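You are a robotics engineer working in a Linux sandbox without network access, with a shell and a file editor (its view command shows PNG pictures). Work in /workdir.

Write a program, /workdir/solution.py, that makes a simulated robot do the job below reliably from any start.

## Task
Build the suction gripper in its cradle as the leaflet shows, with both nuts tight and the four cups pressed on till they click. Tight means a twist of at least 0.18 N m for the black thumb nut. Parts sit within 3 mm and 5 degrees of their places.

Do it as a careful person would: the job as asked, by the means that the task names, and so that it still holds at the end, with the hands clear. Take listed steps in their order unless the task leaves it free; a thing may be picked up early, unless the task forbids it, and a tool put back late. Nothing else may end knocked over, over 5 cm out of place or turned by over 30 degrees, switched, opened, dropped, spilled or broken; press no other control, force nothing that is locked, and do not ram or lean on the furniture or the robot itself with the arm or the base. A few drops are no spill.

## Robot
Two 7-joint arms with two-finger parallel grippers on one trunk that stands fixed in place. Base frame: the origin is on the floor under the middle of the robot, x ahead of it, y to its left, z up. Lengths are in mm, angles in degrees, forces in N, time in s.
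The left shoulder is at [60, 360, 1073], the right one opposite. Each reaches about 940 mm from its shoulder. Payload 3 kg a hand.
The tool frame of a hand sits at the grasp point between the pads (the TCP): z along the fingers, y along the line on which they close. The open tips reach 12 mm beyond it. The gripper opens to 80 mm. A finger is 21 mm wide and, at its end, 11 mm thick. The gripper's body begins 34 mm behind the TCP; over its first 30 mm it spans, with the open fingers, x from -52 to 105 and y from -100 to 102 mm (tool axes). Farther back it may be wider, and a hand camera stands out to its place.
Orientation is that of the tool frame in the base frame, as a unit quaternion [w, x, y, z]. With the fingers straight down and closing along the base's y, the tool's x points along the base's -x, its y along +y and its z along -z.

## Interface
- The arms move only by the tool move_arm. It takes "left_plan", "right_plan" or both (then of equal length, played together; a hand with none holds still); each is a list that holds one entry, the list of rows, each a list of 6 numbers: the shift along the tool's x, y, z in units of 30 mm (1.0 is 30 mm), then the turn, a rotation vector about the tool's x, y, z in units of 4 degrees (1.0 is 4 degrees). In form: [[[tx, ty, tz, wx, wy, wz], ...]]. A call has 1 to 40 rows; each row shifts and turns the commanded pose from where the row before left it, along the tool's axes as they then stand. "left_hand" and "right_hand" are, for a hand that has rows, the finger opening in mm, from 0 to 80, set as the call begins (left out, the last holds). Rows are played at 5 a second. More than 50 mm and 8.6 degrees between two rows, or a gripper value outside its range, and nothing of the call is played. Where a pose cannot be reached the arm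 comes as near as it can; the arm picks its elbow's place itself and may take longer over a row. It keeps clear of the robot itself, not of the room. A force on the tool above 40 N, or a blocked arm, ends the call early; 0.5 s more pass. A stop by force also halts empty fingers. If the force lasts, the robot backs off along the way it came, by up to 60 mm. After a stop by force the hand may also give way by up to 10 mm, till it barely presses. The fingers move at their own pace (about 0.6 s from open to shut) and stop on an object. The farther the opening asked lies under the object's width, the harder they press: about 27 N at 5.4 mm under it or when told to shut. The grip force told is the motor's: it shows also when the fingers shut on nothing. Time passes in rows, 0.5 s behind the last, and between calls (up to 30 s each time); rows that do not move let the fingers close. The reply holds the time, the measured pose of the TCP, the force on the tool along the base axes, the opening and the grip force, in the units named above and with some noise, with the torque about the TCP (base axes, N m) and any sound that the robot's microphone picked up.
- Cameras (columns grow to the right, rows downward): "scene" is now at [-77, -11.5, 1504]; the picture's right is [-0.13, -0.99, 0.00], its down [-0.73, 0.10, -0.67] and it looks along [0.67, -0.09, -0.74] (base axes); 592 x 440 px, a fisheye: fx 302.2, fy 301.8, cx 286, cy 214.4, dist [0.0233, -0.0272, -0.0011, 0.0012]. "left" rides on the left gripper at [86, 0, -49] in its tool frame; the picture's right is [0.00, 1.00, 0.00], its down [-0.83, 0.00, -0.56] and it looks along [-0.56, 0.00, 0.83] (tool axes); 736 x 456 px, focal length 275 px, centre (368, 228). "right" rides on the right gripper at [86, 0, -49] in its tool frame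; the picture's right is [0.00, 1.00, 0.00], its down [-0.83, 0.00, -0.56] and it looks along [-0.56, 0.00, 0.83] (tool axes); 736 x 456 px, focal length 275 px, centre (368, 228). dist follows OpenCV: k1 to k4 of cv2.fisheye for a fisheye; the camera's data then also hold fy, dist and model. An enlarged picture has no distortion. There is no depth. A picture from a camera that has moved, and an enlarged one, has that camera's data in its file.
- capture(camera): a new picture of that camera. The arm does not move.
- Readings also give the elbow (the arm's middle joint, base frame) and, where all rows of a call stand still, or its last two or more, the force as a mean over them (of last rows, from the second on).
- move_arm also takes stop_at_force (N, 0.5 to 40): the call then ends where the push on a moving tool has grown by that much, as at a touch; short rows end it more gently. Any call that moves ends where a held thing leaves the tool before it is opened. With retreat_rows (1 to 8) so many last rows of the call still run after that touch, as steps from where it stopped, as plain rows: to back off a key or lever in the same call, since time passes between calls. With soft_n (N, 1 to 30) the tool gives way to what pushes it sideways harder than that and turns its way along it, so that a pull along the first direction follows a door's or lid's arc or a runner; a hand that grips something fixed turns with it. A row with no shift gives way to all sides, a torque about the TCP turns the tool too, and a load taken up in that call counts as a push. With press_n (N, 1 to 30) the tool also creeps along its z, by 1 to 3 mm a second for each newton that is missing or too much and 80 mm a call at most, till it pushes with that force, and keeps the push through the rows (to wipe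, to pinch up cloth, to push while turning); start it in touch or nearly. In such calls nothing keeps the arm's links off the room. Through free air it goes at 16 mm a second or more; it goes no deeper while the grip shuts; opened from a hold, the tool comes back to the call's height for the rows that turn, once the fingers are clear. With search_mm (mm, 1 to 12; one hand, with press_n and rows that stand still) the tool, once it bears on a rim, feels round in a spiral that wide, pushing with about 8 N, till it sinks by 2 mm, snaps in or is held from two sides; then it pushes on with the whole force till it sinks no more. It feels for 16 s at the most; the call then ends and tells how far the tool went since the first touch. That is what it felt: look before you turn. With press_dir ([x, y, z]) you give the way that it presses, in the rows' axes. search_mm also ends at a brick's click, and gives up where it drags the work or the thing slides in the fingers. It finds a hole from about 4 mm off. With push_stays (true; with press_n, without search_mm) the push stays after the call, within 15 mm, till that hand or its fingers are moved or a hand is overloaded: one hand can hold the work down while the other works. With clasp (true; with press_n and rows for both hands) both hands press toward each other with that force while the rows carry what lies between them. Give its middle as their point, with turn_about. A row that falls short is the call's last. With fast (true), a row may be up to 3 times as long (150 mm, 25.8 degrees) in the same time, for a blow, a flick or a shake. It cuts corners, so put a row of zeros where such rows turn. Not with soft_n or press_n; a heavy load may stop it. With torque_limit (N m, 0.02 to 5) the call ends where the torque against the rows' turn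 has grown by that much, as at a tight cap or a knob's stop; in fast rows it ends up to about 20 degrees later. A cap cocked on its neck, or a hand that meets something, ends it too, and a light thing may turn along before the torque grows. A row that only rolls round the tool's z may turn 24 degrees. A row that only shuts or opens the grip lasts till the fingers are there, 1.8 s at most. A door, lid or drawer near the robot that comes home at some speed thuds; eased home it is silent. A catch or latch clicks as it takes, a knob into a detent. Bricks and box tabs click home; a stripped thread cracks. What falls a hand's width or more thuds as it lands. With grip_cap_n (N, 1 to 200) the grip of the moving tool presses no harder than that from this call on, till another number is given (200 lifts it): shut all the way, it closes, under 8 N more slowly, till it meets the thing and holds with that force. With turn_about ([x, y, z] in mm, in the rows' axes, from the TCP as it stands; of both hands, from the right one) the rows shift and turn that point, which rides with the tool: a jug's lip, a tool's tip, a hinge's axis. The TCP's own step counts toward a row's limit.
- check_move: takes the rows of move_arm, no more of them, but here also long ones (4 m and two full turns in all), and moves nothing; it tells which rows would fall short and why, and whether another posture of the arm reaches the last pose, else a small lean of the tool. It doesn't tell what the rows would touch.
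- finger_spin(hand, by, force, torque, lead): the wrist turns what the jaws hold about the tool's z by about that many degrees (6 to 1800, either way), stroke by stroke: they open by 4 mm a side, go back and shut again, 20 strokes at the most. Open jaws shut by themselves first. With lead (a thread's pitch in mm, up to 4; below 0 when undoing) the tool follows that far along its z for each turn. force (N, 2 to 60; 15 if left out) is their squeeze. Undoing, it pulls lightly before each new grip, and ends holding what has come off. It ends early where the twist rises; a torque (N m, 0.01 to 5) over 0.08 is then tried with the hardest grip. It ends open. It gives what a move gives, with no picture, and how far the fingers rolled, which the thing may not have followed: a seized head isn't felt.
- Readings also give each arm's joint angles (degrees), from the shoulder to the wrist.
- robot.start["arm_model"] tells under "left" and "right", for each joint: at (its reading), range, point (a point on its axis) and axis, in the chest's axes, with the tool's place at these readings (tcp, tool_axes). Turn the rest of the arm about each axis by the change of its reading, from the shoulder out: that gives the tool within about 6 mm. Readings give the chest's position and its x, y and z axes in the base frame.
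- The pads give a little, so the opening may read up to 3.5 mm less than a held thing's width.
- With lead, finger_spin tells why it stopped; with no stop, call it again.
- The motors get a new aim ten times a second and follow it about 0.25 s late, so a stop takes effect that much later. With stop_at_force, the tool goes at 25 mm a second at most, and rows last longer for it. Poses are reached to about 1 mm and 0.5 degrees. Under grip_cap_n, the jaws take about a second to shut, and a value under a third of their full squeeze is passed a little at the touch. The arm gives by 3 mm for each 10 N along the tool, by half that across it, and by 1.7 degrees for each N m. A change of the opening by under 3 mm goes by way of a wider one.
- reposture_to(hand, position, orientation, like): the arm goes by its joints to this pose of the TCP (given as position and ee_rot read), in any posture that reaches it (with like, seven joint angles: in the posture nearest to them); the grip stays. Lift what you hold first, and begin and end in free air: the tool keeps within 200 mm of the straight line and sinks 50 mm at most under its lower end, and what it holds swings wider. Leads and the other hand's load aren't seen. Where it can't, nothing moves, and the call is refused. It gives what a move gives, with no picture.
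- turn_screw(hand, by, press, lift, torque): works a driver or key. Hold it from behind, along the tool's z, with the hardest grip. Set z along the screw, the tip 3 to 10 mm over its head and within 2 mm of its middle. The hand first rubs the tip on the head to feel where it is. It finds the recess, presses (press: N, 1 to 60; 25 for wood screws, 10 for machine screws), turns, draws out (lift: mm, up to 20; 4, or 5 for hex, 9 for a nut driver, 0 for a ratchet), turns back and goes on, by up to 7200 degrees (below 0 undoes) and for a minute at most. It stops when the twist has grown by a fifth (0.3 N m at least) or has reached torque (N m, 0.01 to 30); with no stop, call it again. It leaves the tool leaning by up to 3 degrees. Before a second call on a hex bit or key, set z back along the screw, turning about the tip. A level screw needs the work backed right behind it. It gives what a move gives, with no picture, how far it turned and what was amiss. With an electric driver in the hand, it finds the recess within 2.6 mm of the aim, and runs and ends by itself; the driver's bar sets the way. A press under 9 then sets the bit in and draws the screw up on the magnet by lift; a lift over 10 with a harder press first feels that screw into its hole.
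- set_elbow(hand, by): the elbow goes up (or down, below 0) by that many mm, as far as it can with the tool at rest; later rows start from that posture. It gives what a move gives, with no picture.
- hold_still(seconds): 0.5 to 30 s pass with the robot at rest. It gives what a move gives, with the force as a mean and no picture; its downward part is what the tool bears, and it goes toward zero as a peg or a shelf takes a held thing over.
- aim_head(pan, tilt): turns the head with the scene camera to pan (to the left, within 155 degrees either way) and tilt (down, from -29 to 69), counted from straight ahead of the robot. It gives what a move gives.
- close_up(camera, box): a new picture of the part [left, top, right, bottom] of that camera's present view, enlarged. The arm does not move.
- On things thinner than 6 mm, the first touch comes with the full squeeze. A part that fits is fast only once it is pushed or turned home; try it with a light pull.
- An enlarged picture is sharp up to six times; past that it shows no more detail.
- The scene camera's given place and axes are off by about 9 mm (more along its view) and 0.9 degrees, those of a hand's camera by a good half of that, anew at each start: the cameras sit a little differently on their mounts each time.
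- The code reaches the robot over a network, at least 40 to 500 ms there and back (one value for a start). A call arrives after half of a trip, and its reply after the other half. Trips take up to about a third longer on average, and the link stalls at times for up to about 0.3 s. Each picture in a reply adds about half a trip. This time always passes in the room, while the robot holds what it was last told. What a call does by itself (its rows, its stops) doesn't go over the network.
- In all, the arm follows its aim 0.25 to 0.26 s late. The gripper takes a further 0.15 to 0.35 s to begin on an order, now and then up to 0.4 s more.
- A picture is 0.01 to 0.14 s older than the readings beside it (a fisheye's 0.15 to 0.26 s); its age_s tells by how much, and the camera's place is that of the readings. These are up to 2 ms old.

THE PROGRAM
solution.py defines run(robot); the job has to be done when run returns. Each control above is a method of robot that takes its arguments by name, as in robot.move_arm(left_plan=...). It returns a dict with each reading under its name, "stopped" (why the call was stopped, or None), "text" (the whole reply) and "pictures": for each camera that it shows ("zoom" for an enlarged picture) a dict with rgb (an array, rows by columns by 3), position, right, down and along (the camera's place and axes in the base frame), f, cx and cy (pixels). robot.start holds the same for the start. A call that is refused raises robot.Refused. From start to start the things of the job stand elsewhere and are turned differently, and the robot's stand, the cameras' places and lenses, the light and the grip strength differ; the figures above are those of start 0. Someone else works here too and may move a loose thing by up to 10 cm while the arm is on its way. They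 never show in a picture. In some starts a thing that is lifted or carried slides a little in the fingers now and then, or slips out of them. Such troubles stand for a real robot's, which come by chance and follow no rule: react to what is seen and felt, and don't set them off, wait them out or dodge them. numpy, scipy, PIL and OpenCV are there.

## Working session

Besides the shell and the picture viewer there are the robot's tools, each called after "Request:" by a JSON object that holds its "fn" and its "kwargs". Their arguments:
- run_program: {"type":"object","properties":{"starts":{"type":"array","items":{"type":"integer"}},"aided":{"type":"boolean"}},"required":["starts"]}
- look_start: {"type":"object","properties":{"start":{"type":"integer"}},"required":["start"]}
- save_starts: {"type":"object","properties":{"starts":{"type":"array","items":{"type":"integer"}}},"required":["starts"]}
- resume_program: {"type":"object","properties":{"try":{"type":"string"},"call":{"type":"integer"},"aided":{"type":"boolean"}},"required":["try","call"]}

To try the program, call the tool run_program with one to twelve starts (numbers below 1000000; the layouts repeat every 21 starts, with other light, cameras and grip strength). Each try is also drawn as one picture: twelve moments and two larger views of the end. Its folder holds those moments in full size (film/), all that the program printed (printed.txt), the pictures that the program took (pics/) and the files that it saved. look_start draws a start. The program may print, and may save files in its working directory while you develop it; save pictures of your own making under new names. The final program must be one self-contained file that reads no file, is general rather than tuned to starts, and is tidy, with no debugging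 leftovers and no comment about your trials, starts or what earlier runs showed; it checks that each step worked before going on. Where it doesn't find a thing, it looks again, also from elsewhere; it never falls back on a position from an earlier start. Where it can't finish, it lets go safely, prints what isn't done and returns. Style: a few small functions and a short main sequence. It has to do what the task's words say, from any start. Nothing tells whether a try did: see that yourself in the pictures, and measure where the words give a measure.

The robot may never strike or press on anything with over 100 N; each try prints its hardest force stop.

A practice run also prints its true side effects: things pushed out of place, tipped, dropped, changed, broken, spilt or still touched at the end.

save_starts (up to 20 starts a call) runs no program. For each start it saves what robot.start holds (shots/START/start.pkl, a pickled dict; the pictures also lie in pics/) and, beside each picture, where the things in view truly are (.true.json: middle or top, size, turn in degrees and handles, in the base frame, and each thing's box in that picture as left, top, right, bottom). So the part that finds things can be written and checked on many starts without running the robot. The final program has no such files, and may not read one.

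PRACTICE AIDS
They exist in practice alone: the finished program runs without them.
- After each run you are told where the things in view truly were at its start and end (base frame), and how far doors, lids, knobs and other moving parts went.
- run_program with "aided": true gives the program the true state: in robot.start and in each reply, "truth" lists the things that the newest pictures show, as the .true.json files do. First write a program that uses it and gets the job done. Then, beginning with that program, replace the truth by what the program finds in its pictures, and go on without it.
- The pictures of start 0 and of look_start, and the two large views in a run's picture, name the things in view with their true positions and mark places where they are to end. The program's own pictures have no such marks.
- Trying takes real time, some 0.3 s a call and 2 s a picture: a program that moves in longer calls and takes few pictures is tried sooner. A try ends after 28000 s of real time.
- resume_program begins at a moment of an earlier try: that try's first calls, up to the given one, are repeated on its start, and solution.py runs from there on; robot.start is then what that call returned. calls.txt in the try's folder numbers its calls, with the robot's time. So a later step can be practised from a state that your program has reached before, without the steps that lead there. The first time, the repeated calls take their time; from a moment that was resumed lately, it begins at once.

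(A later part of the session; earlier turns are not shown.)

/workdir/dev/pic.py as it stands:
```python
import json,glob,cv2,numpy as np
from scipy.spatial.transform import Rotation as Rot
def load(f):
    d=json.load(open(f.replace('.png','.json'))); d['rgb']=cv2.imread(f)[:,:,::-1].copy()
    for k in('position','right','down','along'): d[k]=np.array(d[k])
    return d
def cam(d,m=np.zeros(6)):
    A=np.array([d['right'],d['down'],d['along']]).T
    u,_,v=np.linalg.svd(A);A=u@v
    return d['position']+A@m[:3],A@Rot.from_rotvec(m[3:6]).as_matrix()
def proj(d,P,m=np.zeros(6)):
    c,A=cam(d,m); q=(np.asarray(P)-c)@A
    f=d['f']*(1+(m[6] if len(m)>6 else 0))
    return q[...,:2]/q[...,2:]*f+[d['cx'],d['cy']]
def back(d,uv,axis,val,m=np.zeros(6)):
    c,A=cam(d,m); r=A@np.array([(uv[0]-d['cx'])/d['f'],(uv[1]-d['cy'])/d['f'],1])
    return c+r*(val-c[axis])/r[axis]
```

View /tmp/a.png

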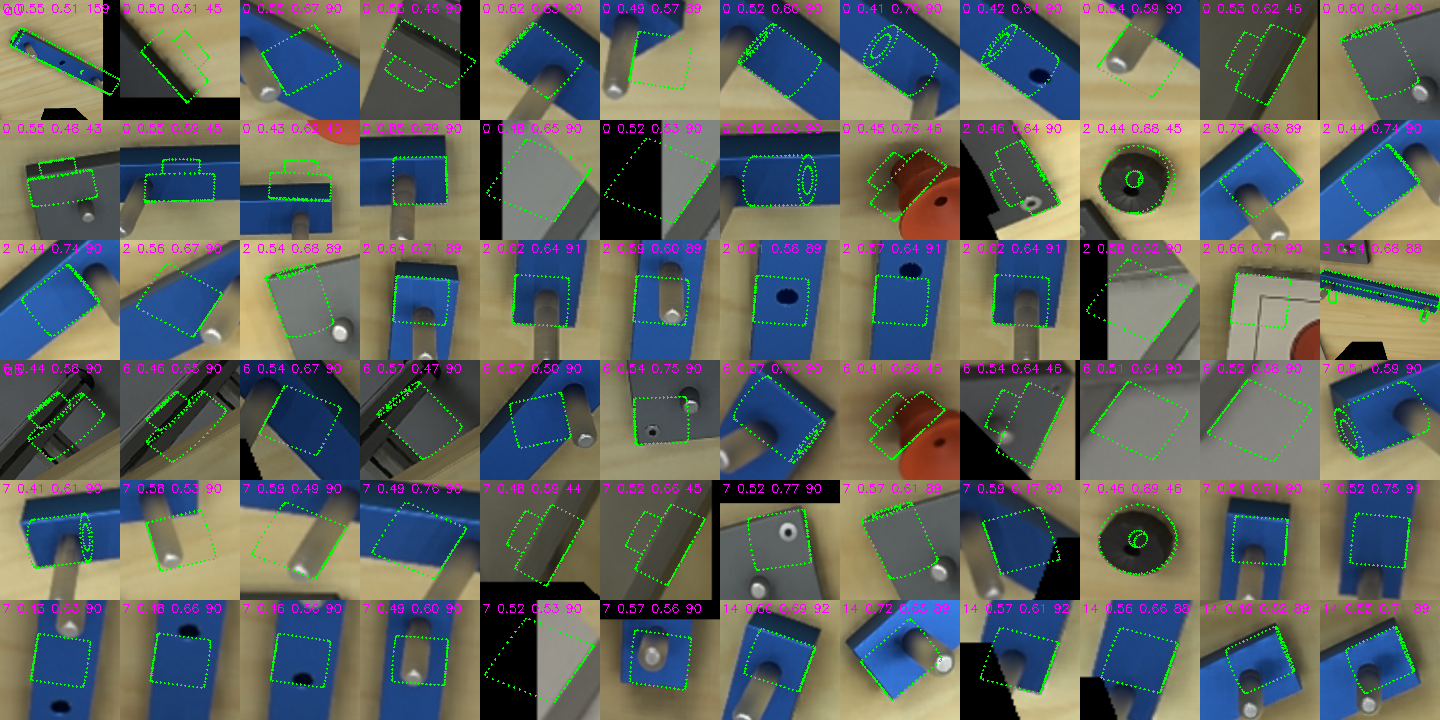

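```bash
cd /workdir && ls && ls dev dev/src runs shots && wc -l dev/src/*.py
```

```text
dev
pics
runs
shots
solution.py
start0
dev:
M10.npy
cal5.pkl
exp.py
gather.py
lib0.py
m0.npy
mont.py
offline.py
pic.py
src

dev/src:
10_base.py
15_parts.py
20_view.py
25_see.py
30_hand.py

runs:
002_start0
003_start0
004_start10
005_start0
005_start14
005_start2
005_start3
005_start6
005_start7
006_start17

shots:
0
1
10
11
12
13
14
15
16
17
18
19
2
3
4
5
6
7
8
9
   66 dev/src/10_base.py
  128 dev/src/15_parts.py
   34 dev/src/20_view.py
  189 dev/src/25_see.py
  100 dev/src/30_hand.py
  517 total
```

```bash
cd /workdir && cat dev/src/10_base.py dev/src/15_parts.py dev/src/20_view.py
```

```text
"""Build the suction gripper in its cradle: bars, thumb nuts, sleeves, cups."""
from collections import namedtuple
from itertools import product

import cv2
import numpy as np
from scipy.ndimage import maximum_filter
from scipy.optimize import least_squares
from scipy.spatial.transform import Rotation

TABLE = 740.0                       # height of the bench top
UP = np.array([0.0, 0.0, 1.0])
DOWN = np.diag([-1.0, 1.0, -1.0])   # fingers straight down, camera toward the robot


class Failed(Exception):
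    """A step did not work."""


# ---------------------------------------------------------------- geometry

def turn(axis, degrees):
    return Rotation.from_euler(axis, degrees, degrees=True).as_matrix()


def unit(v):
    return v / np.maximum(np.linalg.norm(v, axis=-1, keepdims=True), 1e-9)


def swing(a, b):
    """The shortest rotation that takes the direction a to b."""
    axis = np.cross(a, b)
    return Rotation.from_rotvec(unit(axis) * np.arctan2(np.linalg.norm(axis), a @ b)).as_matrix()


def bearing(v):
    return np.degrees(np.arctan2(v[..., 1], v[..., 0]))


def tilt(direction):
    return np.degrees(np.arccos(np.clip(direction[..., 2], -1, 1)))


class Pose(namedtuple("Pose", "p R")):
    """A place and axes; a @ b chains two poses."""

    def __matmul__(self, other):
        return Pose(self.p + self.R @ other.p, self.R @ other.R)

    def inverse(self):
        return Pose(-self.R.T @ self.p, self.R.T)

    def apply(self, points):
        return np.asarray(points, float) @ self.R.T + self.p

    def shifted(self, by):
        return Pose(self.p + by, self.R)


def pose(x, y, z, yaw=0.0):
    return Pose(np.array([x, y, z], float), turn("z", yaw))


def grid(*axes):
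    return np.stack(np.meshgrid(*axes, indexing="ij"), -1).astype(float)


# ---------------------------------------------------------------- the parts

class Lathe:
    """A solid of revolution about z, from its outer and inner (radius, height) profiles."""

    def __init__(self, outer, inner, holes=(), y=0.0):
        self.outer, self.inner, self.centre = np.array(outer, float), np.array(inner, float), np.array([0, y, 0])
        self.rings = [*outer, *holes]

    def contains(self, points):
        r, z = np.hypot(points[..., 0], points[..., 1] - self.centre[1]), points[..., 2]
        outer = np.interp(z, self.outer[:, 1], self.outer[:, 0], left=0, right=0)
        return (r < outer - 0.25) & (r > np.interp(z, self.inner[:, 1], self.inner[:, 0]) + 0.1)

    def edges(self, eye):
        """Points on the rings and on the outline of the walls, with the stretch that each stands for."""
        eye = eye - self.centre
        for r, z in self.rings:
            a = np.linspace(0, 2 * np.pi, int(16 + 2 * r), endpoint=False)
            yield (np.c_[r * np.cos(a), r * np.sin(a), z + 0 * a] + self.centre,
                   np.c_[-np.sin(a), np.cos(a), 0 * a] * max(r * a[1], 1.5))
        for (r0, z0), (r1, z1) in zip(self.outer, self.outer[1:]):
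            c = (r0 + (r1 - r0) / (z1 - z0) * (eye[2] - z0)) / (np.hypot(eye[0], eye[1]) + 1e-9)
            for a in np.arctan2(eye[1], eye[0]) + np.arccos(c) * np.array([-1, 1]) if abs(c) < 1 else ():
                ends = np.array([[r * np.cos(a), r * np.sin(a), z] for r, z in ((r0, z0), (r1, z1))])
                yield line(*(ends + self.centre), 1.5)


class Block:
    """A box that stands on the origin."""

    def __init__(self, *size):
        self.half = np.array(size) / 2

    def contains(self, points):
        return (np.abs(points - self.half * UP) < self.half - 0.2).all(-1)

    def edges(self, eye):
        corners = (grid(*[(-1, 1)] * 3).reshape(-1, 3) + UP) * self.half
        for i, k in product(range(8), (1, 2, 4)):
            if not i & k:
                yield line(corners[i], corners[i + k], 4)


def line(a, b, spacing):
    count = int(np.linalg.norm(b - a) / spacing) + 1
    return a + np.outer((np.arange(count) + 0.5) / count, b - a), np.tile((b - a) / count, (count, 1))


class Kind:
    """A kind of part: its shape, its colour, the ways it can rest and the way it is held."""

    def __init__(self, name, count, pieces, colour, rests, width, grip):
        self.name, self.count, self.pieces, self.colour = name, count, pieces, colour
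        self.rests, self.width, self.grip = rests, width, np.array(grip, float)
        self.points = np.vstack([p for piece in pieces for p, _ in piece.edges(1e4 * UP)])
        self.middle = (self.points.min(0) + self.points.max(0)) / 2 * UP
        self.radius = np.linalg.norm(self.points - self.middle, axis=1).max()

    def crosses(self, points, rays, steps):
        """Whether the ray from each point passes through the part, in the part's axes."""
        sight = points[:, None] + rays[:, None] * steps[:, None]
        return np.any([piece.contains(sight).any(1) for piece in self.pieces], 0)

    def outline(self, where, view):
        """The edge points that the camera sees, the directions across them and their lengths."""
        eye = where.inverse().apply(view.camera.p)
        points, stretches = map(np.vstack, zip(*(e for piece in self.pieces for e in piece.edges(eye))))
        rays = unit(eye - points)
        across = np.cross(rays, stretches)
        length = np.linalg.norm(across, axis=1)
        seen = ~self.crosses(points, rays, np.geomspace(0.6, 40, 30)) & (length > 0.3)
        return where.apply(points[seen]), unit(across[seen]) @ where.R.T, length[seen]

    def likeness(self, colours, wood):
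        """How much these colours are the part's: 0 and 1 are the ends of the telling range."""
        measure, low, high = self.colour
        return (measure(*np.moveaxis((colours + 3) / wood, -1, 0)) - low) / (high - low)

    def resting(self, R, x, y, floor):
        """The part turned by R, with its middle over x, y and its lowest point on the floor."""
        middle = R @ self.middle
        return Pose(np.array([x - middle[0], y - middle[1], floor - (self.points @ R[2]).min()]), R)


def ramp(value, low, high):
    return np.clip((value - low) / (high - low), 0, 1)


# A colour is a measure of red, green and blue, relative to the bench's, and the range in which it tells the part.
BAR = Kind("cup bar", 2,
           [Block(22, 150, 12), Lathe([(4, 11.9), (4, 12)], [(5, 0)])]
           + [Lathe([(4, 12), (4, 38), (2.6, 40)], [(-1, 0)], y=y) for y in (-60, 60)],
           (lambda r, g, b: np.log(b / r), 0.8, 1.15), (0, 90, 160), 22, (0, 32, 14))
NUT = Kind("thumb nut", 2, [Lathe([(7.5, 0), (7.5, 6), (13.85, 6.1), (13.85, 17)], [(3.3, 0)], [(3.3, 0), (3.3, 17)])],
           (lambda r, g, b: -np.log(np.maximum(r, b * 0.7)), 0.55, 1.3), (0, 45, 90, 180), 28, (0, 0, 16))
SLEEVE = Kind("sleeve", 4, [Lathe([(8, 0), (8, 18)], [(4.5, 0)], [(4.5, 0), (4.5, 18)])],
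              (lambda r, g, b: np.log(b / r) + np.log(np.minimum(r, 0.8) / 0.8), 0.05, 0.25), (0, 90), 16, (0, 0, 14))
CUP = Kind("cup", 4,
           [Lathe([(9, 0), (9, 12.5), (13.5, 17), (10, 21.2), (19, 30.5), (19, 31.5)],
                  [(4, 0), (4, 10), (2.5, 22), (17, 31.5)], [(4, 0), (2.5, 22)])],
           (lambda r, g, b: np.log(r / g), 0.35, 0.65), (0, 70, 180), 38, (0, 0, 30))
KINDS = (BAR, NUT, SLEEVE, CUP)

# The cradle, from its middle on the bench.
PLATE = np.array([84.0, 115.0, 8.0])
SCREWS = np.array([(x, y, 8.9) for x in (-74.5, 74.5) for y in (-104.5, 104.5)] + [(0, -13, 44.6), (0, 13, 44.6)])
BEAM_TOP, STUD_Y, STEM_Y = 44.0, 78.0, 60.0



def column(x, y, radius, low, high):
    """The corners of an upright post."""
    a = np.linspace(0, 2 * np.pi, 12, endpoint=False)
    return np.vstack([np.c_[x + radius * np.cos(a), y + radius * np.sin(a), z + 0 * a] for z in (low, high)])


def slab(x, y, z):
    """The corners of a box, from its three ranges."""
    return grid(x, y, z).reshape(-1, 3)


FIXTURES = ([slab((-15, 15), (-97, 97), (33, 50)), column(0, 0, 38, 8, 16), column(0, 0, 22, 8, 35)]
            + [column(x, y, 9, 8, 45) for x in (-60, 60) for y in (-STUD_Y, STUD_Y)]
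            + [column(0, y, 4, 44, 64) for y in (-STUD_Y, STUD_Y)]
            + [slab((-24, 24), (y - 7, y + 7), (8, 42)) for y in (-47, 47)])


# ---------------------------------------------------------------- pictures

def camera_pose(picture):
    axes = np.array([picture["right"], picture["down"], picture["along"]]).T
    return Pose(np.array(picture["position"]), Rotation.from_matrix(axes).as_matrix())


class View:
    """A picture, with its camera's pose corrected by the error of the mount."""

    def __init__(self, picture, given, mount):
        self.image = picture["rgb"].astype(np.float32)
        self.f, self.centre = picture["f"], np.array([picture["cx"], picture["cy"]]) - 0.5
        self.given = given
        self.remount(mount)

    def remount(self, mount):
        self.camera = self.given @ Pose(mount[:3], Rotation.from_rotvec(mount[3:], degrees=True).as_matrix())

    def pixels(self, points):
        q = self.camera.inverse().apply(points)
        return q[..., :2] / np.maximum(q[..., 2:], 1.0) * self.f + self.centre

    def sample(self, points):
        """The colours at a 2-D array of points in the room; nan where the picture tells nothing."""
        uv = self.pixels(points).astype(np.float32)
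        return cv2.remap(self.image, uv[..., 0], uv[..., 1], cv2.INTER_LINEAR, borderValue=(np.nan,) * 3)

    def blank(self, points):
        """Leave out the part of the picture that these points span."""
        hull = cv2.convexHull(np.rint(self.pixels(points)).astype(np.int32))
        cv2.fillConvexPoly(self.image, hull, (np.nan,) * 3)
```

```bash
cd /workdir && cat dev/src/25_see.py dev/src/30_hand.py; cat dev/gather.py dev/offline.py
```

```text
def bench_colour(view):
    """The colour of the wood, as the median of the yellowish pixels."""
    r, g, b = view.image.transpose(2, 0, 1)
    return np.median(view.image[(g > 1.15 * b) & (r > 0.9 * g) & (r < 1.35 * g) & (g > 50)], axis=0)


def top_view(view, middle, half, cell, z):
    """The picture laid onto a level plane: the plane's points and their colours."""
    steps = np.arange(-half, half + cell / 2, cell)
    points = grid(middle[0] + steps, middle[1] + steps, [z])[:, :, 0]
    return points, view.sample(points)


def find_cradle(view, wood):
    """The cradle's rough pose, as a dark rectangle of its size amid wood; or None."""
    points, colours = top_view(view, (750, 0), 450, 4, TABLE + PLATE[2])
    dark = np.nan_to_num(ramp((colours / wood)[..., 0], 0.7, 0.45) - 0.5).astype(np.float32)
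    spots = grid(*[np.arange(-170, 171, 4)] * 2, [0])[:, :, 0]
    best = (0.5, None)
    for yaw in range(-90, 90, 3):
        local = np.abs(spots @ turn("z", yaw))
        outside = (local - PLATE)[..., :2].max(-1)
        inner, outer = (outside < 0) & (local[..., 0] > 45), (outside > 0) & (outside < 25)
        match = cv2.filter2D(dark, -1, inner / inner.sum() - outer / outer.sum(), borderType=cv2.BORDER_CONSTANT)
        if match.max() > best[0]:
            best = (match.max(), pose(*points.reshape(-1, 3)[match.argmax()][:2], TABLE, yaw))
    return best[1]


def screw_match(view, near, within):
    """Points around a place, and how much each looks like the dark socket of a screw."""
    points, colours = top_view(view, near, within + 3.2, 0.2, near[2])
    radius = np.linalg.norm(grid(*[np.arange(-16, 17) * 0.2] * 2), axis=-1)
    grey = np.nan_to_num(colours.mean(-1))
    match = cv2.matchTemplate(grey, ramp(radius, 1.4, 2).astype(np.float32), cv2.TM_CCOEFF_NORMED,
                              mask=(radius < 3.3).astype(np.float32))
    contrast = cv2.blur(grey, (25, 25)) - cv2.blur(grey, (9, 9))
    return points[16:-16, 16:-16], np.where(np.abs(match) <= 1, match, 0) * (contrast[16:-16, 16:-16] > 8)


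def find_screws(view, cradle, within):
    """The number and pixel of each of the cradle's screws that the view shows."""
    maps = [screw_match(view, screw, within) for screw in cradle.apply(SCREWS)]
    votes = sum(maximum_filter(ramp(match, 0.6, 0.9), 41) for _, match in maps)
    i, j = np.unravel_index(cv2.blur(votes, (21, 21)).argmax(), votes.shape)
    window = np.s_[max(i - 30, 0):i + 31, max(j - 30, 0):j + 31]
    for number, (points, match) in enumerate(maps):
        if match[window].max() > 0.8:
            weight = np.maximum(match[window] - match[window].max() + 0.05, 0)
            yield number, view.pixels(np.tensordot(weight, points[window], 2) / weight.sum())


def calibrate(views, rough):
    """The error of the camera's mount and the cradle's pose, from the screws in several views."""
    def unpack(x):
        for view in views:
            view.remount(x[:6])
        return rough @ pose(*x[6:])

    def errors(x):
        screws = unpack(x).apply(SCREWS)
        return np.concatenate([view.pixels(screws[i]) - pixel for view, i, pixel in seen] + [x / 30])

    x = np.zeros(10)
    for within in (45, 4):
        cradle = unpack(x)
        seen = [(view, *screw) for view in views for screw in find_screws(view, cradle, within)]
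        for scale in (10, 2, 0.5):
            x = least_squares(errors, x, loss="cauchy", f_scale=scale).x
    if (np.abs(errors(x)[:-10]).reshape(-1, 2).max(1) < 1.2).sum() < 3 * len(views):
        raise Failed("the cradle's screws were not seen well")
    return x[:6], unpack(x)


def edge_offsets(view, points, across, reach):
    """How far the nearest clear edge lies from each point, and how clear it is (0 to 1)."""
    pixel = np.linalg.norm(points[0] - view.camera.p) / view.f
    step = max(reach / 12, pixel / 2)
    width = int(np.ceil(max(0.2, pixel) / step))
    count = int(np.ceil(reach / step)) + 1
    offsets = np.arange(-count - width, count + width + 1) * step
    along = np.cross(across, unit(points - view.camera.p))
    lines = points[:, None] + across[:, None] * offsets[:, None]
    shade = np.log(np.mean([view.sample(lines + along[:, None] * s) for s in (-0.35, 0, 0.35)], 0) + 20)
    contrast = np.nan_to_num(np.linalg.norm(shade[:, 2 * width:] - shade[:, :-2 * width], axis=-1))
    before, peak, after = contrast[:, :-2], contrast[:, 1:-1], contrast[:, 2:]
    offsets = offsets[width + 1:-width - 1] + step * np.clip((after - before) / (4 * peak - 2 * (before + after) + 1e-6), -0.5, 0.5)
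    clear = np.tanh(peak / 0.2) * (peak >= before) * (peak > after)
    pick = np.arange(len(points)), (clear * np.exp(-(offsets / reach) ** 2)).argmax(1)
    return offsets[pick], clear[pick]


def fit(kind, where, views, play, reaches=(3, 2, 1.2, 0.8, 0.6, 0.6)):
    """Move the part's outline onto the edges in the views; returns how well it fits, and the pose.

    play is how far the part may be from where it is thought: a 6 x 6 matrix whose
    columns are its shifts (mm) and turns about its middle (degrees), in base axes.
    """
    stiffness, moved = np.linalg.inv(play), np.zeros(6)
    for reach in reaches:
        middle, lines = where.apply(kind.middle), []
        for view in views:
            points, across, length = kind.outline(where, view)
            lines.append(np.c_[across, np.radians(np.cross(points - middle, across)), length,
                               np.c_[edge_offsets(view, points, across, reach)]])
        lines = np.vstack(lines)
        slope, (length, offset, clear), step = lines[:, :6], lines[:, 6:].T, np.zeros(6)
        for _ in range(4):
            weight = clear * np.sqrt(length / 2) / (1 + ((offset - slope @ step) / (0.3 * reach)) ** 2) / reach
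            step = np.linalg.lstsq(np.vstack([slope * weight[:, None], stiffness]),
                                   np.r_[offset * weight, -stiffness @ moved], rcond=None)[0]
        moved += step
        R = Rotation.from_rotvec(step[3:], degrees=True).as_matrix() @ where.R
        where = Pose(middle + step[:3] - R @ kind.middle, R)
    return np.average(clear * np.exp(-((offset - slope @ step) / 0.5) ** 2), weights=length), where


def search(kind, guesses, view, within):
    """Slide each guess across the picture; the three whose outlines meet the most edges."""
    middle = guesses[0].apply(kind.middle)
    ray = unit(middle - view.camera.p)
    axes = (swing(view.camera.R[:, 2], ray) @ view.camera.R)[:, :2]
    cell, half = 0.5, int(2 * (kind.radius + within + 12))
    patch = view.sample(middle + grid(*[np.arange(-half, half + 1) * cell] * 2) @ axes.T)
    shade = cv2.GaussianBlur(np.log(patch + 20), (7, 7), 1.2)
    slopes = np.nan_to_num(np.stack(np.gradient(shade, axis=(0, 1)), -1))
    slope = np.take_along_axis(slopes, (slopes ** 2).sum(-1).argmax(-1)[..., None, None], 2)[:, :, 0]
    slope = slope[..., 0] + 1j * slope[..., 1]
    field = np.exp(2j * np.angle(slope)) * np.tanh(np.abs(slope) / 0.04)
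    shifts = grid(*[np.arange(-2 * within, 2 * within + 1, 2)] * 2).reshape(-1, 2).astype(int)
    ranked = []
    for guess in guesses:
        points, across, length = kind.outline(guess, view)
        rays = points - view.camera.p
        spots = (rays * ((middle - view.camera.p) @ ray / (rays @ ray))[:, None]) @ axes / cell + half
        spots = np.clip(np.rint(spots).astype(int) + shifts[:, None], 0, 2 * half)
        match = (field[spots[..., 0], spots[..., 1]] * np.exp(-2j * np.angle(across @ axes @ [1, 1j]))).real @ length / length.sum()
        shift = axes @ shifts[match.argmax()] * cell
        ranked.append((match.max(), guess.shifted(shift - ray * shift[2] / ray[2])))
    return [guess for _, guess in sorted(ranked, key=lambda r: -r[0])[:3]]


def stands_out(kind, where, view, wood):
    """The share of the silhouette along which the inside has more of the part's colour than the outside."""
    points, across, length = kind.outline(where, view)
    sides = points + across * np.array([1.3, -1.3])[:, None, None]
    rays = unit(view.camera.p - points) @ where.R
    inside = np.array([kind.crosses(where.inverse().apply(side), rays, np.arange(-30, 30.0)) for side in sides])
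    like = kind.likeness(view.sample(sides), wood)
    sign = inside[0] * 1 - inside[1]
    better = ramp(np.nan_to_num((like[0] - like[1]) * sign), 0, 0.2) * (np.where(inside[0], *like) > -0.5)
    return np.average(better, weights=length * np.abs(sign) + 1e-6)


def candidates(kind, view, wood, middle, half):
    """Places where the picture has a patch of the kind's colour, each with the headings worth trying."""
    points, colours = top_view(view, middle, half, 2, TABLE + (8 if kind is BAR else kind.middle[2] + 4))
    like = np.nan_to_num(ramp(kind.likeness(colours, wood), 0, 1)).astype(np.float32)
    if kind is BAR:
        count, labels = cv2.connectedComponents(cv2.dilate((like > 0.5).astype(np.uint8), np.ones((5, 5))))
        for label in range(1, count):
            blob = points[(labels == label) & (like > 0.5)]
            if len(blob) > 300:
                (x, y), (a, b), angle = cv2.minAreaRect(blob[:, :2].astype(np.float32))
                yield (x, y), [angle + 90 * (a > b) + flip for flip in (0, 180)]
        return
    size = kind.width / 7
    blobs = cv2.GaussianBlur(like, None, size) - cv2.GaussianBlur(like, None, 2 * size)
    peaks = (blobs == maximum_filter(blobs, int(3 * size))) & (blobs > 0.06)
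    for point in points[peaks][np.argsort(-blobs[peaks])[:10]]:
        yield point[:2], range(0, 360, 20)


Part = namedtuple("Part", "kind pose score")
RESTING = np.diag([10, 10, 4, 3, 3, 10.0])


def find_parts(kind, view, wood, middle, half):
    """The loose parts of that kind that the view shows around a point."""
    found = []
    for (x, y), headings in candidates(kind, view, wood, middle, half):
        turns = [turn("z", heading) @ turn("y", rest) for rest in kind.rests
                 for heading in (headings if rest % 180 else headings[:1])]
        guesses = [kind.resting(R, x, y, TABLE + 4) for R in turns]
        fits = [fit(kind, guess, [view], RESTING) for guess in search(kind, guesses, view, 10)]
        found.append(max(((Part(kind, where, score), stands_out(kind, where, view, wood)) for score, where in fits), key=lambda f: f[0].score * f[1]))
    return found


# ---------------------------------------------------------------- the arms

FINGER = np.array([(x, y, z) for x in (-12, 12) for y, z in ((-1, 13), (12, 13), (-1, -13), (5, -36), (28, -36))])


class Hand:
    """One arm with its gripper and camera."""
    STRETCH = 715.0                 # shoulder to wrist, nearly straight

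    def __init__(self, robot, name):
        self.robot, self.name = robot, name
        self.side = 1 if name == "left" else -1
        self.shoulder = np.array(robot.start["chest position"]) + robot.start["arm_model"][name]["point"][0]
        self.reply = robot.start
        self.camera = self.pose.inverse() @ camera_pose(robot.start["pictures"][name])
        self.mount = np.zeros(6)
        self.cradle = None
        self.holding = False

    def reading(self, what):
        return self.reply[f"{self.name}_{what}"]

    @property
    def pose(self):
        w, x, y, z = self.reading("ee_rot")
        return Pose(np.array(self.reading("position")), Rotation.from_quat([x, y, z, w]).as_matrix())

    def roll(self, p, R):
        """The tool's turn about the vertical, from the middle of the wrist's range."""
        yaw = np.degrees(np.arctan2(-R[..., 1, 0] - R[..., 0, 1], R[..., 1, 1] - R[..., 0, 0]))
        return (yaw - bearing(p - self.shoulder) + 45 * self.side + 180) % 360 - 180

    def slack(self, p, R):
        """How far the arm is from being stretched out at these tool poses."""
        z = R[..., 2]
        arm = p - 207 * z - self.shoulder
        along = (arm * z).sum(-1)
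        across = np.linalg.norm(arm - along[..., None] * z, axis=-1)
        return self.STRETCH - np.hypot(along, across - 88)

    def rows(self, path, step):
        """Rows through a list of poses that keep the wrist within its range."""
        rows, here = [], self.pose
        for goal in path:
            ends = [np.r_[q.p, Rotation.from_matrix(swing(-UP, q.R[:, 2])).as_rotvec(degrees=True),
                          self.roll(*q) + bearing(q.p - self.shoulder) - 45 * self.side] for q in (here, goal)]
            change = ends[1] - ends[0]
            count = int(max(np.linalg.norm(change[:3]) / step, np.linalg.norm(change[3:]) / 7)) + 1
            for s in np.linspace(*ends, count + 1)[1:]:
                there = Pose(s[:3], Rotation.from_rotvec(s[3:6], degrees=True).as_matrix() @ turn("z", s[6]) @ DOWN)
                row = here.inverse() @ there
                rows.append([*(row.p / 30), *(Rotation.from_matrix(row.R).as_rotvec(degrees=True) / 4)])
                here = there
        return [[float(v) for v in row] for row in rows]

    def play(self, rows, opening=None, **options):
        """Play rows; returns why they were stopped, or None."""
        if opening is not None:
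            options[f"{self.name}_hand"] = float(opening)
        for first in range(0, len(rows), 40):
            self.reply = self.robot.move_arm(**{f"{self.name}_plan": [rows[first:first + 40]]}, **options)
            if self.reply["stopped"]:
                break
        return self.reply["stopped"]

    def move(self, *path, step=40, rest=0, **options):
        return self.play(self.rows(path, step) + [[0] * 6] * rest, **options)

    def park(self):
        self.move(pose(400, 420 * self.side, TABLE + 300) @ Pose(np.zeros(3), DOWN))

    def picture(self, target, span):
        """An enlarged picture that shows at least span mm around the target."""
        x, y, depth = (self.pose @ self.camera).inverse().apply(target)
        half = np.clip(275 * span / depth / 2, 38, 228) * np.array([736 / 456, 1])
        middle = np.clip(np.array([x, y]) * 275 / depth + (368, 228), half, (736, 456) - half)
        box = [int(round(v)) for v in (*(middle - half), *(middle + half))]
        picture = self.robot.close_up(camera=self.name, box=box)["pictures"]["zoom"]
        axes = camera_pose(picture).R
        view = View(picture, Pose(self.pose.p + axes @ self.camera.R.T @ self.camera.p, axes), self.mount)
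        for side in () if self.holding else (-1, 1):
            finger = FINGER + (0, self.reading("opening") / 2, 0)
            view.blank(self.pose.apply(finger * (1, side, 1)))
        return view

    def viewpoint(self, target, distance, around=0, lean=0):
        """A tool pose that aims the camera at the target, leaning out as far as the reach demands."""
        out = bearing(target - self.shoulder)
        for extra in range(0, 41, 4):
            R = turn("z", out) @ turn("y", -extra) @ turn("z", -around * self.side) @ turn("y", lean) @ DOWN
            p = target - R @ (self.camera.p + distance * self.camera.R[:, 2])
            if self.slack(p, R) > 15:
                break
        return Pose(p, R)

    def look(self, target, span, distance=260, around=0, lean=0):
        self.move(self.viewpoint(target, distance, around, lean), rest=2)
        return self.picture(target, span)

def run(robot):
    import json
    hands=[Hand(robot,n) for n in('left','right')]
    things={}
    def note(r):
        for t in r.get('truth',[]): things[(t['name'],tuple(t['centre']))]=t
    note(robot.start)
    orig=robot.close_up
    log=[]
    class W:
        start=robot.start
        def move_arm(s,**k): return robot.move_arm(**k)
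        def close_up(s,**k):
            r=orig(**k); note(r); log.append(dict(tag=s.tag,hand=k['camera'],tcp=s.h.pose.p.tolist(),R=s.h.pose.R.tolist())); return r
    w=W()
    for h in hands: h.robot=w; h.park()
    for h in hands:
        w.h=h; w.tag='first'
        h.look(np.array([720,60*h.side,TABLE]),600,380)
        C=[t for k,t in things.items() if k[0]=='gripper beam'][0]['centre']; C=np.array(C)
        w.tag='cal'
        for around,lean,d in[(-60,0,250),(20,-15,280),(110,10,250),(180,25,260)]:
            h.look(C,230,d,around,lean)
        w.tag='survey'
        for x,y in[(620,0),(620,220),(620,440),(860,440),(860,220),(860,0)]:
            h.look(np.array([x,C[1]*.5+y*h.side,TABLE]),260,280)
        for k,t in list(things.items()):
            if t['name'].split()[-1] in('bar','nut','cup','sleeve') and (t['centre'][1]-C[1])*h.side>0:
                w.tag=t['name'].split()[-1]+' '+json.dumps(t['centre'])
                h.look(np.array(t['centre']),160 if 'bar' in t['name'] else 70,220)
        h.park()
    json.dump(dict(log=log,things=list(things.values())),open('log.json','w'))
import sys,glob,json,time; sys.path.insert(0,'/workdir/dev')
import pic
exec(''.join(open(f).read() for f in sorted(glob.glob('/workdir/dev/src/*.py'))))
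np.set_printoptions(precision=2,suppress=True,linewidth=170)
def draw(view,items,at=None,span=None,size=240):
    im=np.nan_to_num(view.image).astype(np.uint8)[:,:,::-1].copy()
    sc=1; o=np.zeros(2)
    if at is not None:
        h=span/2*view.f/np.linalg.norm(at-view.camera.p); c=view.pixels(at); sc=size/2/h; o=c-h
        im=cv2.warpAffine(im,np.array([[sc,0,-o[0]*sc],[0,sc,-o[1]*sc]]),(size,size))
    for kind,where,txt in items:
        P,_,_=kind.outline(where,view); uv=(view.pixels(P)-o)*sc
        for u in uv: cv2.circle(im,(int(u[0]*8),int(u[1]*8)),5,(0,255,0),-1,shift=3)
        cv2.putText(im,txt,(2,12) if at is not None else tuple(uv.mean(0).astype(int)),0,.4,(255,0,255),1)
    return im
def sheet(ims,cols,f='/tmp/a.png'):
    ims=list(ims); ims+= [np.zeros_like(ims[0])]*(-len(ims)%cols)
    cv2.imwrite(f,np.vstack([np.hstack(ims[i:i+cols]) for i in range(0,len(ims),cols)]))
import pickle
CAM=Pose(np.array([86,0,-48.8]),Rotation.from_matrix([[0, -0.828, -0.561], [1, 0, 0], [0, -0.561, 0.828]]).as_matrix())
def mkview(l,p,m,opening=80):
    axes=camera_pose(p).R; v=View(p,Pose(l['tcp']+axes@CAM.R.T@CAM.p,axes),m)
    if opening is not None:
        for side in(-1,1): v.blank(Pose(np.array(l['tcp']),np.array(l['R'])).apply((FINGER+(0,opening/2,0))*(1,side,1)))
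    return v
def dataset(d):
    J=json.load(open(d+'/log.json')); fs=sorted(glob.glob(d+'/pics/*zoom.png'))
    for h in('left','right'):
        L=[(l,pic.load(f)) for l,f in zip(J['log'],fs) if l['hand']==h]
        try: m,c,wood=pickle.load(open(f'{d}/{h}.pkl','rb')); c=Pose(*c)
        except FileNotFoundError:
            v=mkview(*L[0],np.zeros(6)); wood=bench_colour(v); rough=find_cradle(v,wood)
            m,c=calibrate([mkview(l,p,np.zeros(6)) for l,p in L if l['tag']=='cal'],rough)
            pickle.dump((m,tuple(c),wood),open(f'{d}/{h}.pkl','wb'))
        for l,p in L: yield l['tag'],mkview(l,p,m),wood,c,J['things']
KN={'bar':BAR,'nut':NUT,'sleeve':SLEEVE,'cup':CUP}
```

View /workdir/start0/pics/000_scene.png

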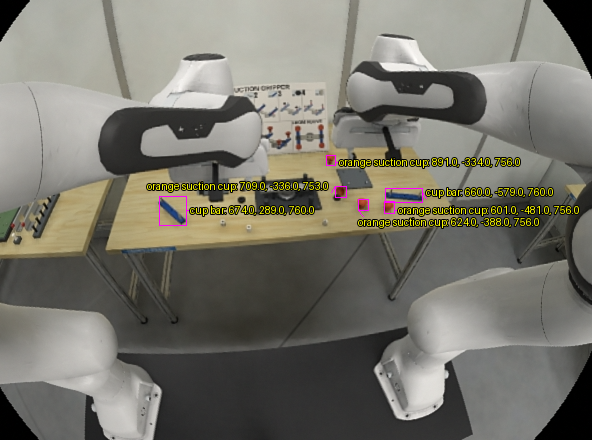

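```bash
cd /workdir && ls shots/1 shots/1/pics && python3 -c "
import json,glob
for s in range(20):
    T={}
    for f in glob.glob(f'shots/{s}/pics/*.true.json'):
        d=json.load(open(f))
        d=d if isinstance(d,list) else d.get('things',d)
        for t in d: T[(t['name'],tuple(t['centre']))]=t
    if s==1:
        for t in T.values(): print(t)
    print(s,' '.join(f\"{k[0].split()[-1]}({k[1][0]:.0f},{k[1][1]:.0f})\" for k in sorted(T) if k[0].split()[-1] in('bar','nut','cup','sleeve','beam')))
"
```

```text
shots/1:
pics
start.pkl

shots/1/pics:
000_left.json
000_left.png
000_left.true.json
000_right.json
000_right.png
000_right.true.json
000_scene.json
000_scene.png
000_scene.true.json
0 nut(673,-308) nut(698,34) bar(660,-579) bar(674,289) cup(601,-481) cup(624,-388) cup(709,-336) cup(891,-334) sleeve(561,-239) sleeve(563,14) sleeve(596,99) sleeve(844,-15)
{'name': 'cup bar', 'centre': [654.0, 284.0, 760.0], 'size': [22.0, 150.0, 40.0], 'yaw': -33.0, 'tilt': 0, 'foot_top_z': [740.0, 780.0], 'box': [330, 180, 419, 242]}
{'name': 'white sleeve', 'centre': [756.0, 232.0, 749.0], 'size': [16.0, 16.0, 18.0], 'yaw': -132.0, 'tilt': 0, 'foot_top_z': [740.0, 758.0], 'box': [341, 255, 350, 269]}
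{'name': 'white sleeve', 'centre': [789.0, 335.0, 757.0], 'size': [16.0, 16.0, 18.0], 'yaw': 117.0, 'tilt': 0, 'foot_top_z': [748.0, 766.0], 'box': [399, 272, 409, 285]}
{'name': 'cup bar', 'centre': [680.0, -96.0, 760.0], 'size': [22.0, 150.0, 40.0], 'yaw': -89.0, 'tilt': 0, 'foot_top_z': [740.0, 780.0], 'box': [97, 182, 167, 270]}
{'name': 'white sleeve', 'centre': [599.0, 34.0, 749.0], 'size': [16.0, 16.0, 18.0], 'yaw': 48.0, 'tilt': 0, 'foot_top_z': [740.0, 758.0], 'box': [192, 172, 210, 188]}
{'name': 'white sleeve', 'centre': [633.0, 437.0, 749.0], 'size': [16.0, 16.0, 18.0], 'yaw': 156.0, 'tilt': 0, 'foot_top_z': [740.0, 758.0], 'box': [471, 191, 486, 206]}
{'name': 'black thumb nut', 'centre': [612.0, 333.0, 748.0], 'size': [28.0, 28.0, 17.0], 'yaw': -168.0, 'tilt': 0, 'foot_top_z': [740.0, 757.0], 'box': [401, 177, 421, 197]}
{'name': 'orange suction cup', 'centre': [875.0, -304.0, 756.0], 'size': [38.0, 38.0, 32.0], 'yaw': 3.0, 'tilt': 0, 'foot_top_z': [740.0, 771.0], 'box': [57, 303, 87, 326]}
{'name': 'orange suction cup', 'centre': [885.0, -171.0, 756.0], 'size': [38.0, 38.0, 32.0], 'yaw': -5.0, 'tilt': 0, 'foot_top_z': [740.0, 771.0], 'box': [129, 306, 155, 328]}
{'name': 'black thumb nut', 'centre': [623.0, -230.0, 748.0], 'size': [28.0, 28.0, 17.0], 'yaw': -65.0, 'tilt': 0, 'foot_top_z': [740.0, 757.0], 'box': [9, 187, 39, 207]}
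{'name': 'orange suction cup', 'centre': [702.0, -305.0, 756.0], 'size': [38.0, 38.0, 32.0], 'yaw': -87.0, 'tilt': 0, 'foot_top_z': [740.0, 771.0], 'box': [0, 232, 26, 258]}
{'name': 'orange suction cup', 'centre': [855.0, -89.0, 756.0], 'size': [38.0, 38.0, 32.0], 'yaw': -85.0, 'tilt': 0, 'foot_top_z': [740.0, 771.0], 'box': [165, 295, 190, 318]}
{'name': 'gripper beam', 'centre': [714.0, 83.0, 775.0], 'size': [192.0, 60.0, 55.0], 'yaw': -90.0, 'tilt': 0, 'foot_top_z': [748.0, 803.0], 'box': [180, 231, 311, 267]}
1 nut(612,333) nut(623,-230) bar(654,284) bar(680,-96) beam(714,83) cup(702,-305) cup(855,-89) cup(875,-304) cup(885,-171) sleeve(599,34) sleeve(633,437) sleeve(756,232) sleeve(789,335)
2 nut(620,87) nut(718,-465) bar(643,253) bar(649,-239) beam(714,-59) cup(561,-366) cup(561,-111) cup(675,-405) cup(842,-229) sleeve(599,43) sleeve(600,194) sleeve(785,205) sleeve(828,194)
3 nut(620,-256) nut(813,156) bar(674,-163) bar(885,334) beam(714,12) cup(549,-228) cup(560,-18) cup(729,-280) cup(903,-218) sleeve(587,262) sleeve(605,93) sleeve(609,152) sleeve(655,335)
4 nut(646,163) nut(793,-382) bar(645,263) bar(647,-177) beam(714,12) cup(580,-60) cup(653,-360) cup(740,-247) cup(860,-152) sleeve(559,269) sleeve(709,369) sleeve(781,249) sleeve(828,123)
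5 nut(639,345) nut(691,-437) bar(631,-182) bar(657,191) beam(749,-23) cup(705,-363) cup(753,-227) cup(895,-197) cup(926,-397) sleeve(612,-48) sleeve(764,128) sleeve(847,343) sleeve(903,151)
6 nut(610,-53) nut(631,184) bar(663,247) bar(666,-143) beam(749,47) cup(650,-264) cup(663,-346) cup(757,-378) cup(819,-224) sleeve(612,225) sleeve(677,146) sleeve(762,406) sleeve(847,167)
7 nut(650,-412) nut(744,32) bar(677,146) bar(684,-304) beam(714,-129) cup(623,-493) cup(834,-258) cup(860,-410) cup(921,-493) sleeve(563,-93) sleeve(827,43) sleeve(827,235) sleeve(875,71)
8 nut(641,275) nut(919,-389) bar(621,141) bar(623,-246) beam(714,-59) cup(602,-401) cup(743,-440) cup(816,-213) cup(878,-257) sleeve(571,173) sleeve(615,44) sleeve(724,108) sleeve(848,317)
9 nut(604,-306) nut(871,338) bar(582,-140) bar(616,369) beam(714,12) cup(679,-328) cup(717,-445) cup(786,-243) cup(899,-277) sleeve(567,102) sleeve(661,187) sleeve(711,445) sleeve(814,200)
10 nut(557,-38) nut(760,394) bar(608,235) bar(639,-223) beam(714,12) cup(556,-295) cup(564,-116) cup(832,-426) cup(919,-226) sleeve(595,131) sleeve(679,339) sleeve(728,204) sleeve(925,287)
11 nut(553,14) nut(848,-247) bar(625,-219) bar(666,160) beam(714,-59) cup(648,-387) cup(714,-446) cup(754,-236) cup(900,-371) sleeve(590,43) sleeve(667,297) sleeve(672,244) sleeve(894,298)
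12 nut(607,-207) nut(622,270) bar(655,440) bar(741,-113) beam(714,83) cup(586,-58) cup(599,-301) cup(883,-122) cup(931,-205) sleeve(549,227) sleeve(612,176) sleeve(718,241) sleeve(781,370)
13 nut(579,-103) nut(675,220) bar(641,86) bar(723,-248) beam(714,-59) cup(608,-343) cup(668,-481) cup(842,-468) cup(863,-250) sleeve(556,-15) sleeve(598,240) sleeve(715,336) sleeve(913,118)
14 nut(587,344) nut(596,-220) bar(561,193) bar(599,-116) beam(714,12) cup(629,-390) cup(694,-248) cup(837,-131) cup(871,-314) sleeve(686,169) sleeve(715,200) sleeve(770,122) sleeve(795,288)
15 nut(775,-417) nut(814,149) bar(638,-160) bar(661,200) beam(714,12) cup(586,-249) cup(624,-336) cup(724,-380) cup(904,-223) sleeve(564,221) sleeve(588,263) sleeve(628,278) sleeve(885,260)
16 nut(574,-75) nut(718,289) bar(616,13) bar(705,480) beam(749,118) cup(674,-127) cup(700,-282) cup(707,-65) cup(796,-282) sleeve(662,303) sleeve(688,379) sleeve(852,389) sleeve(900,270)
17 nut(563,318) nut(695,-82) bar(600,-97) bar(648,467) beam(714,83) cup(565,-195) cup(647,-250) cup(760,-116) cup(849,-81) sleeve(587,48) sleeve(820,344) sleeve(824,197) sleeve(946,422)
18 nut(588,86) nut(699,-265) bar(681,-158) bar(730,425) cup(631,-313) cup(742,-200) cup(844,-92) cup(921,-287) sleeve(595,211) sleeve(621,158) sleeve(754,235) sleeve(863,205)
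19 nut(584,-222) nut(651,248) bar(642,-329) bar(790,277) beam(714,83) cup(564,-50) cup(612,-4) cup(789,-32) cup(901,-120) sleeve(594,286) sleeve(620,340) sleeve(697,424) sleeve(700,364)
```

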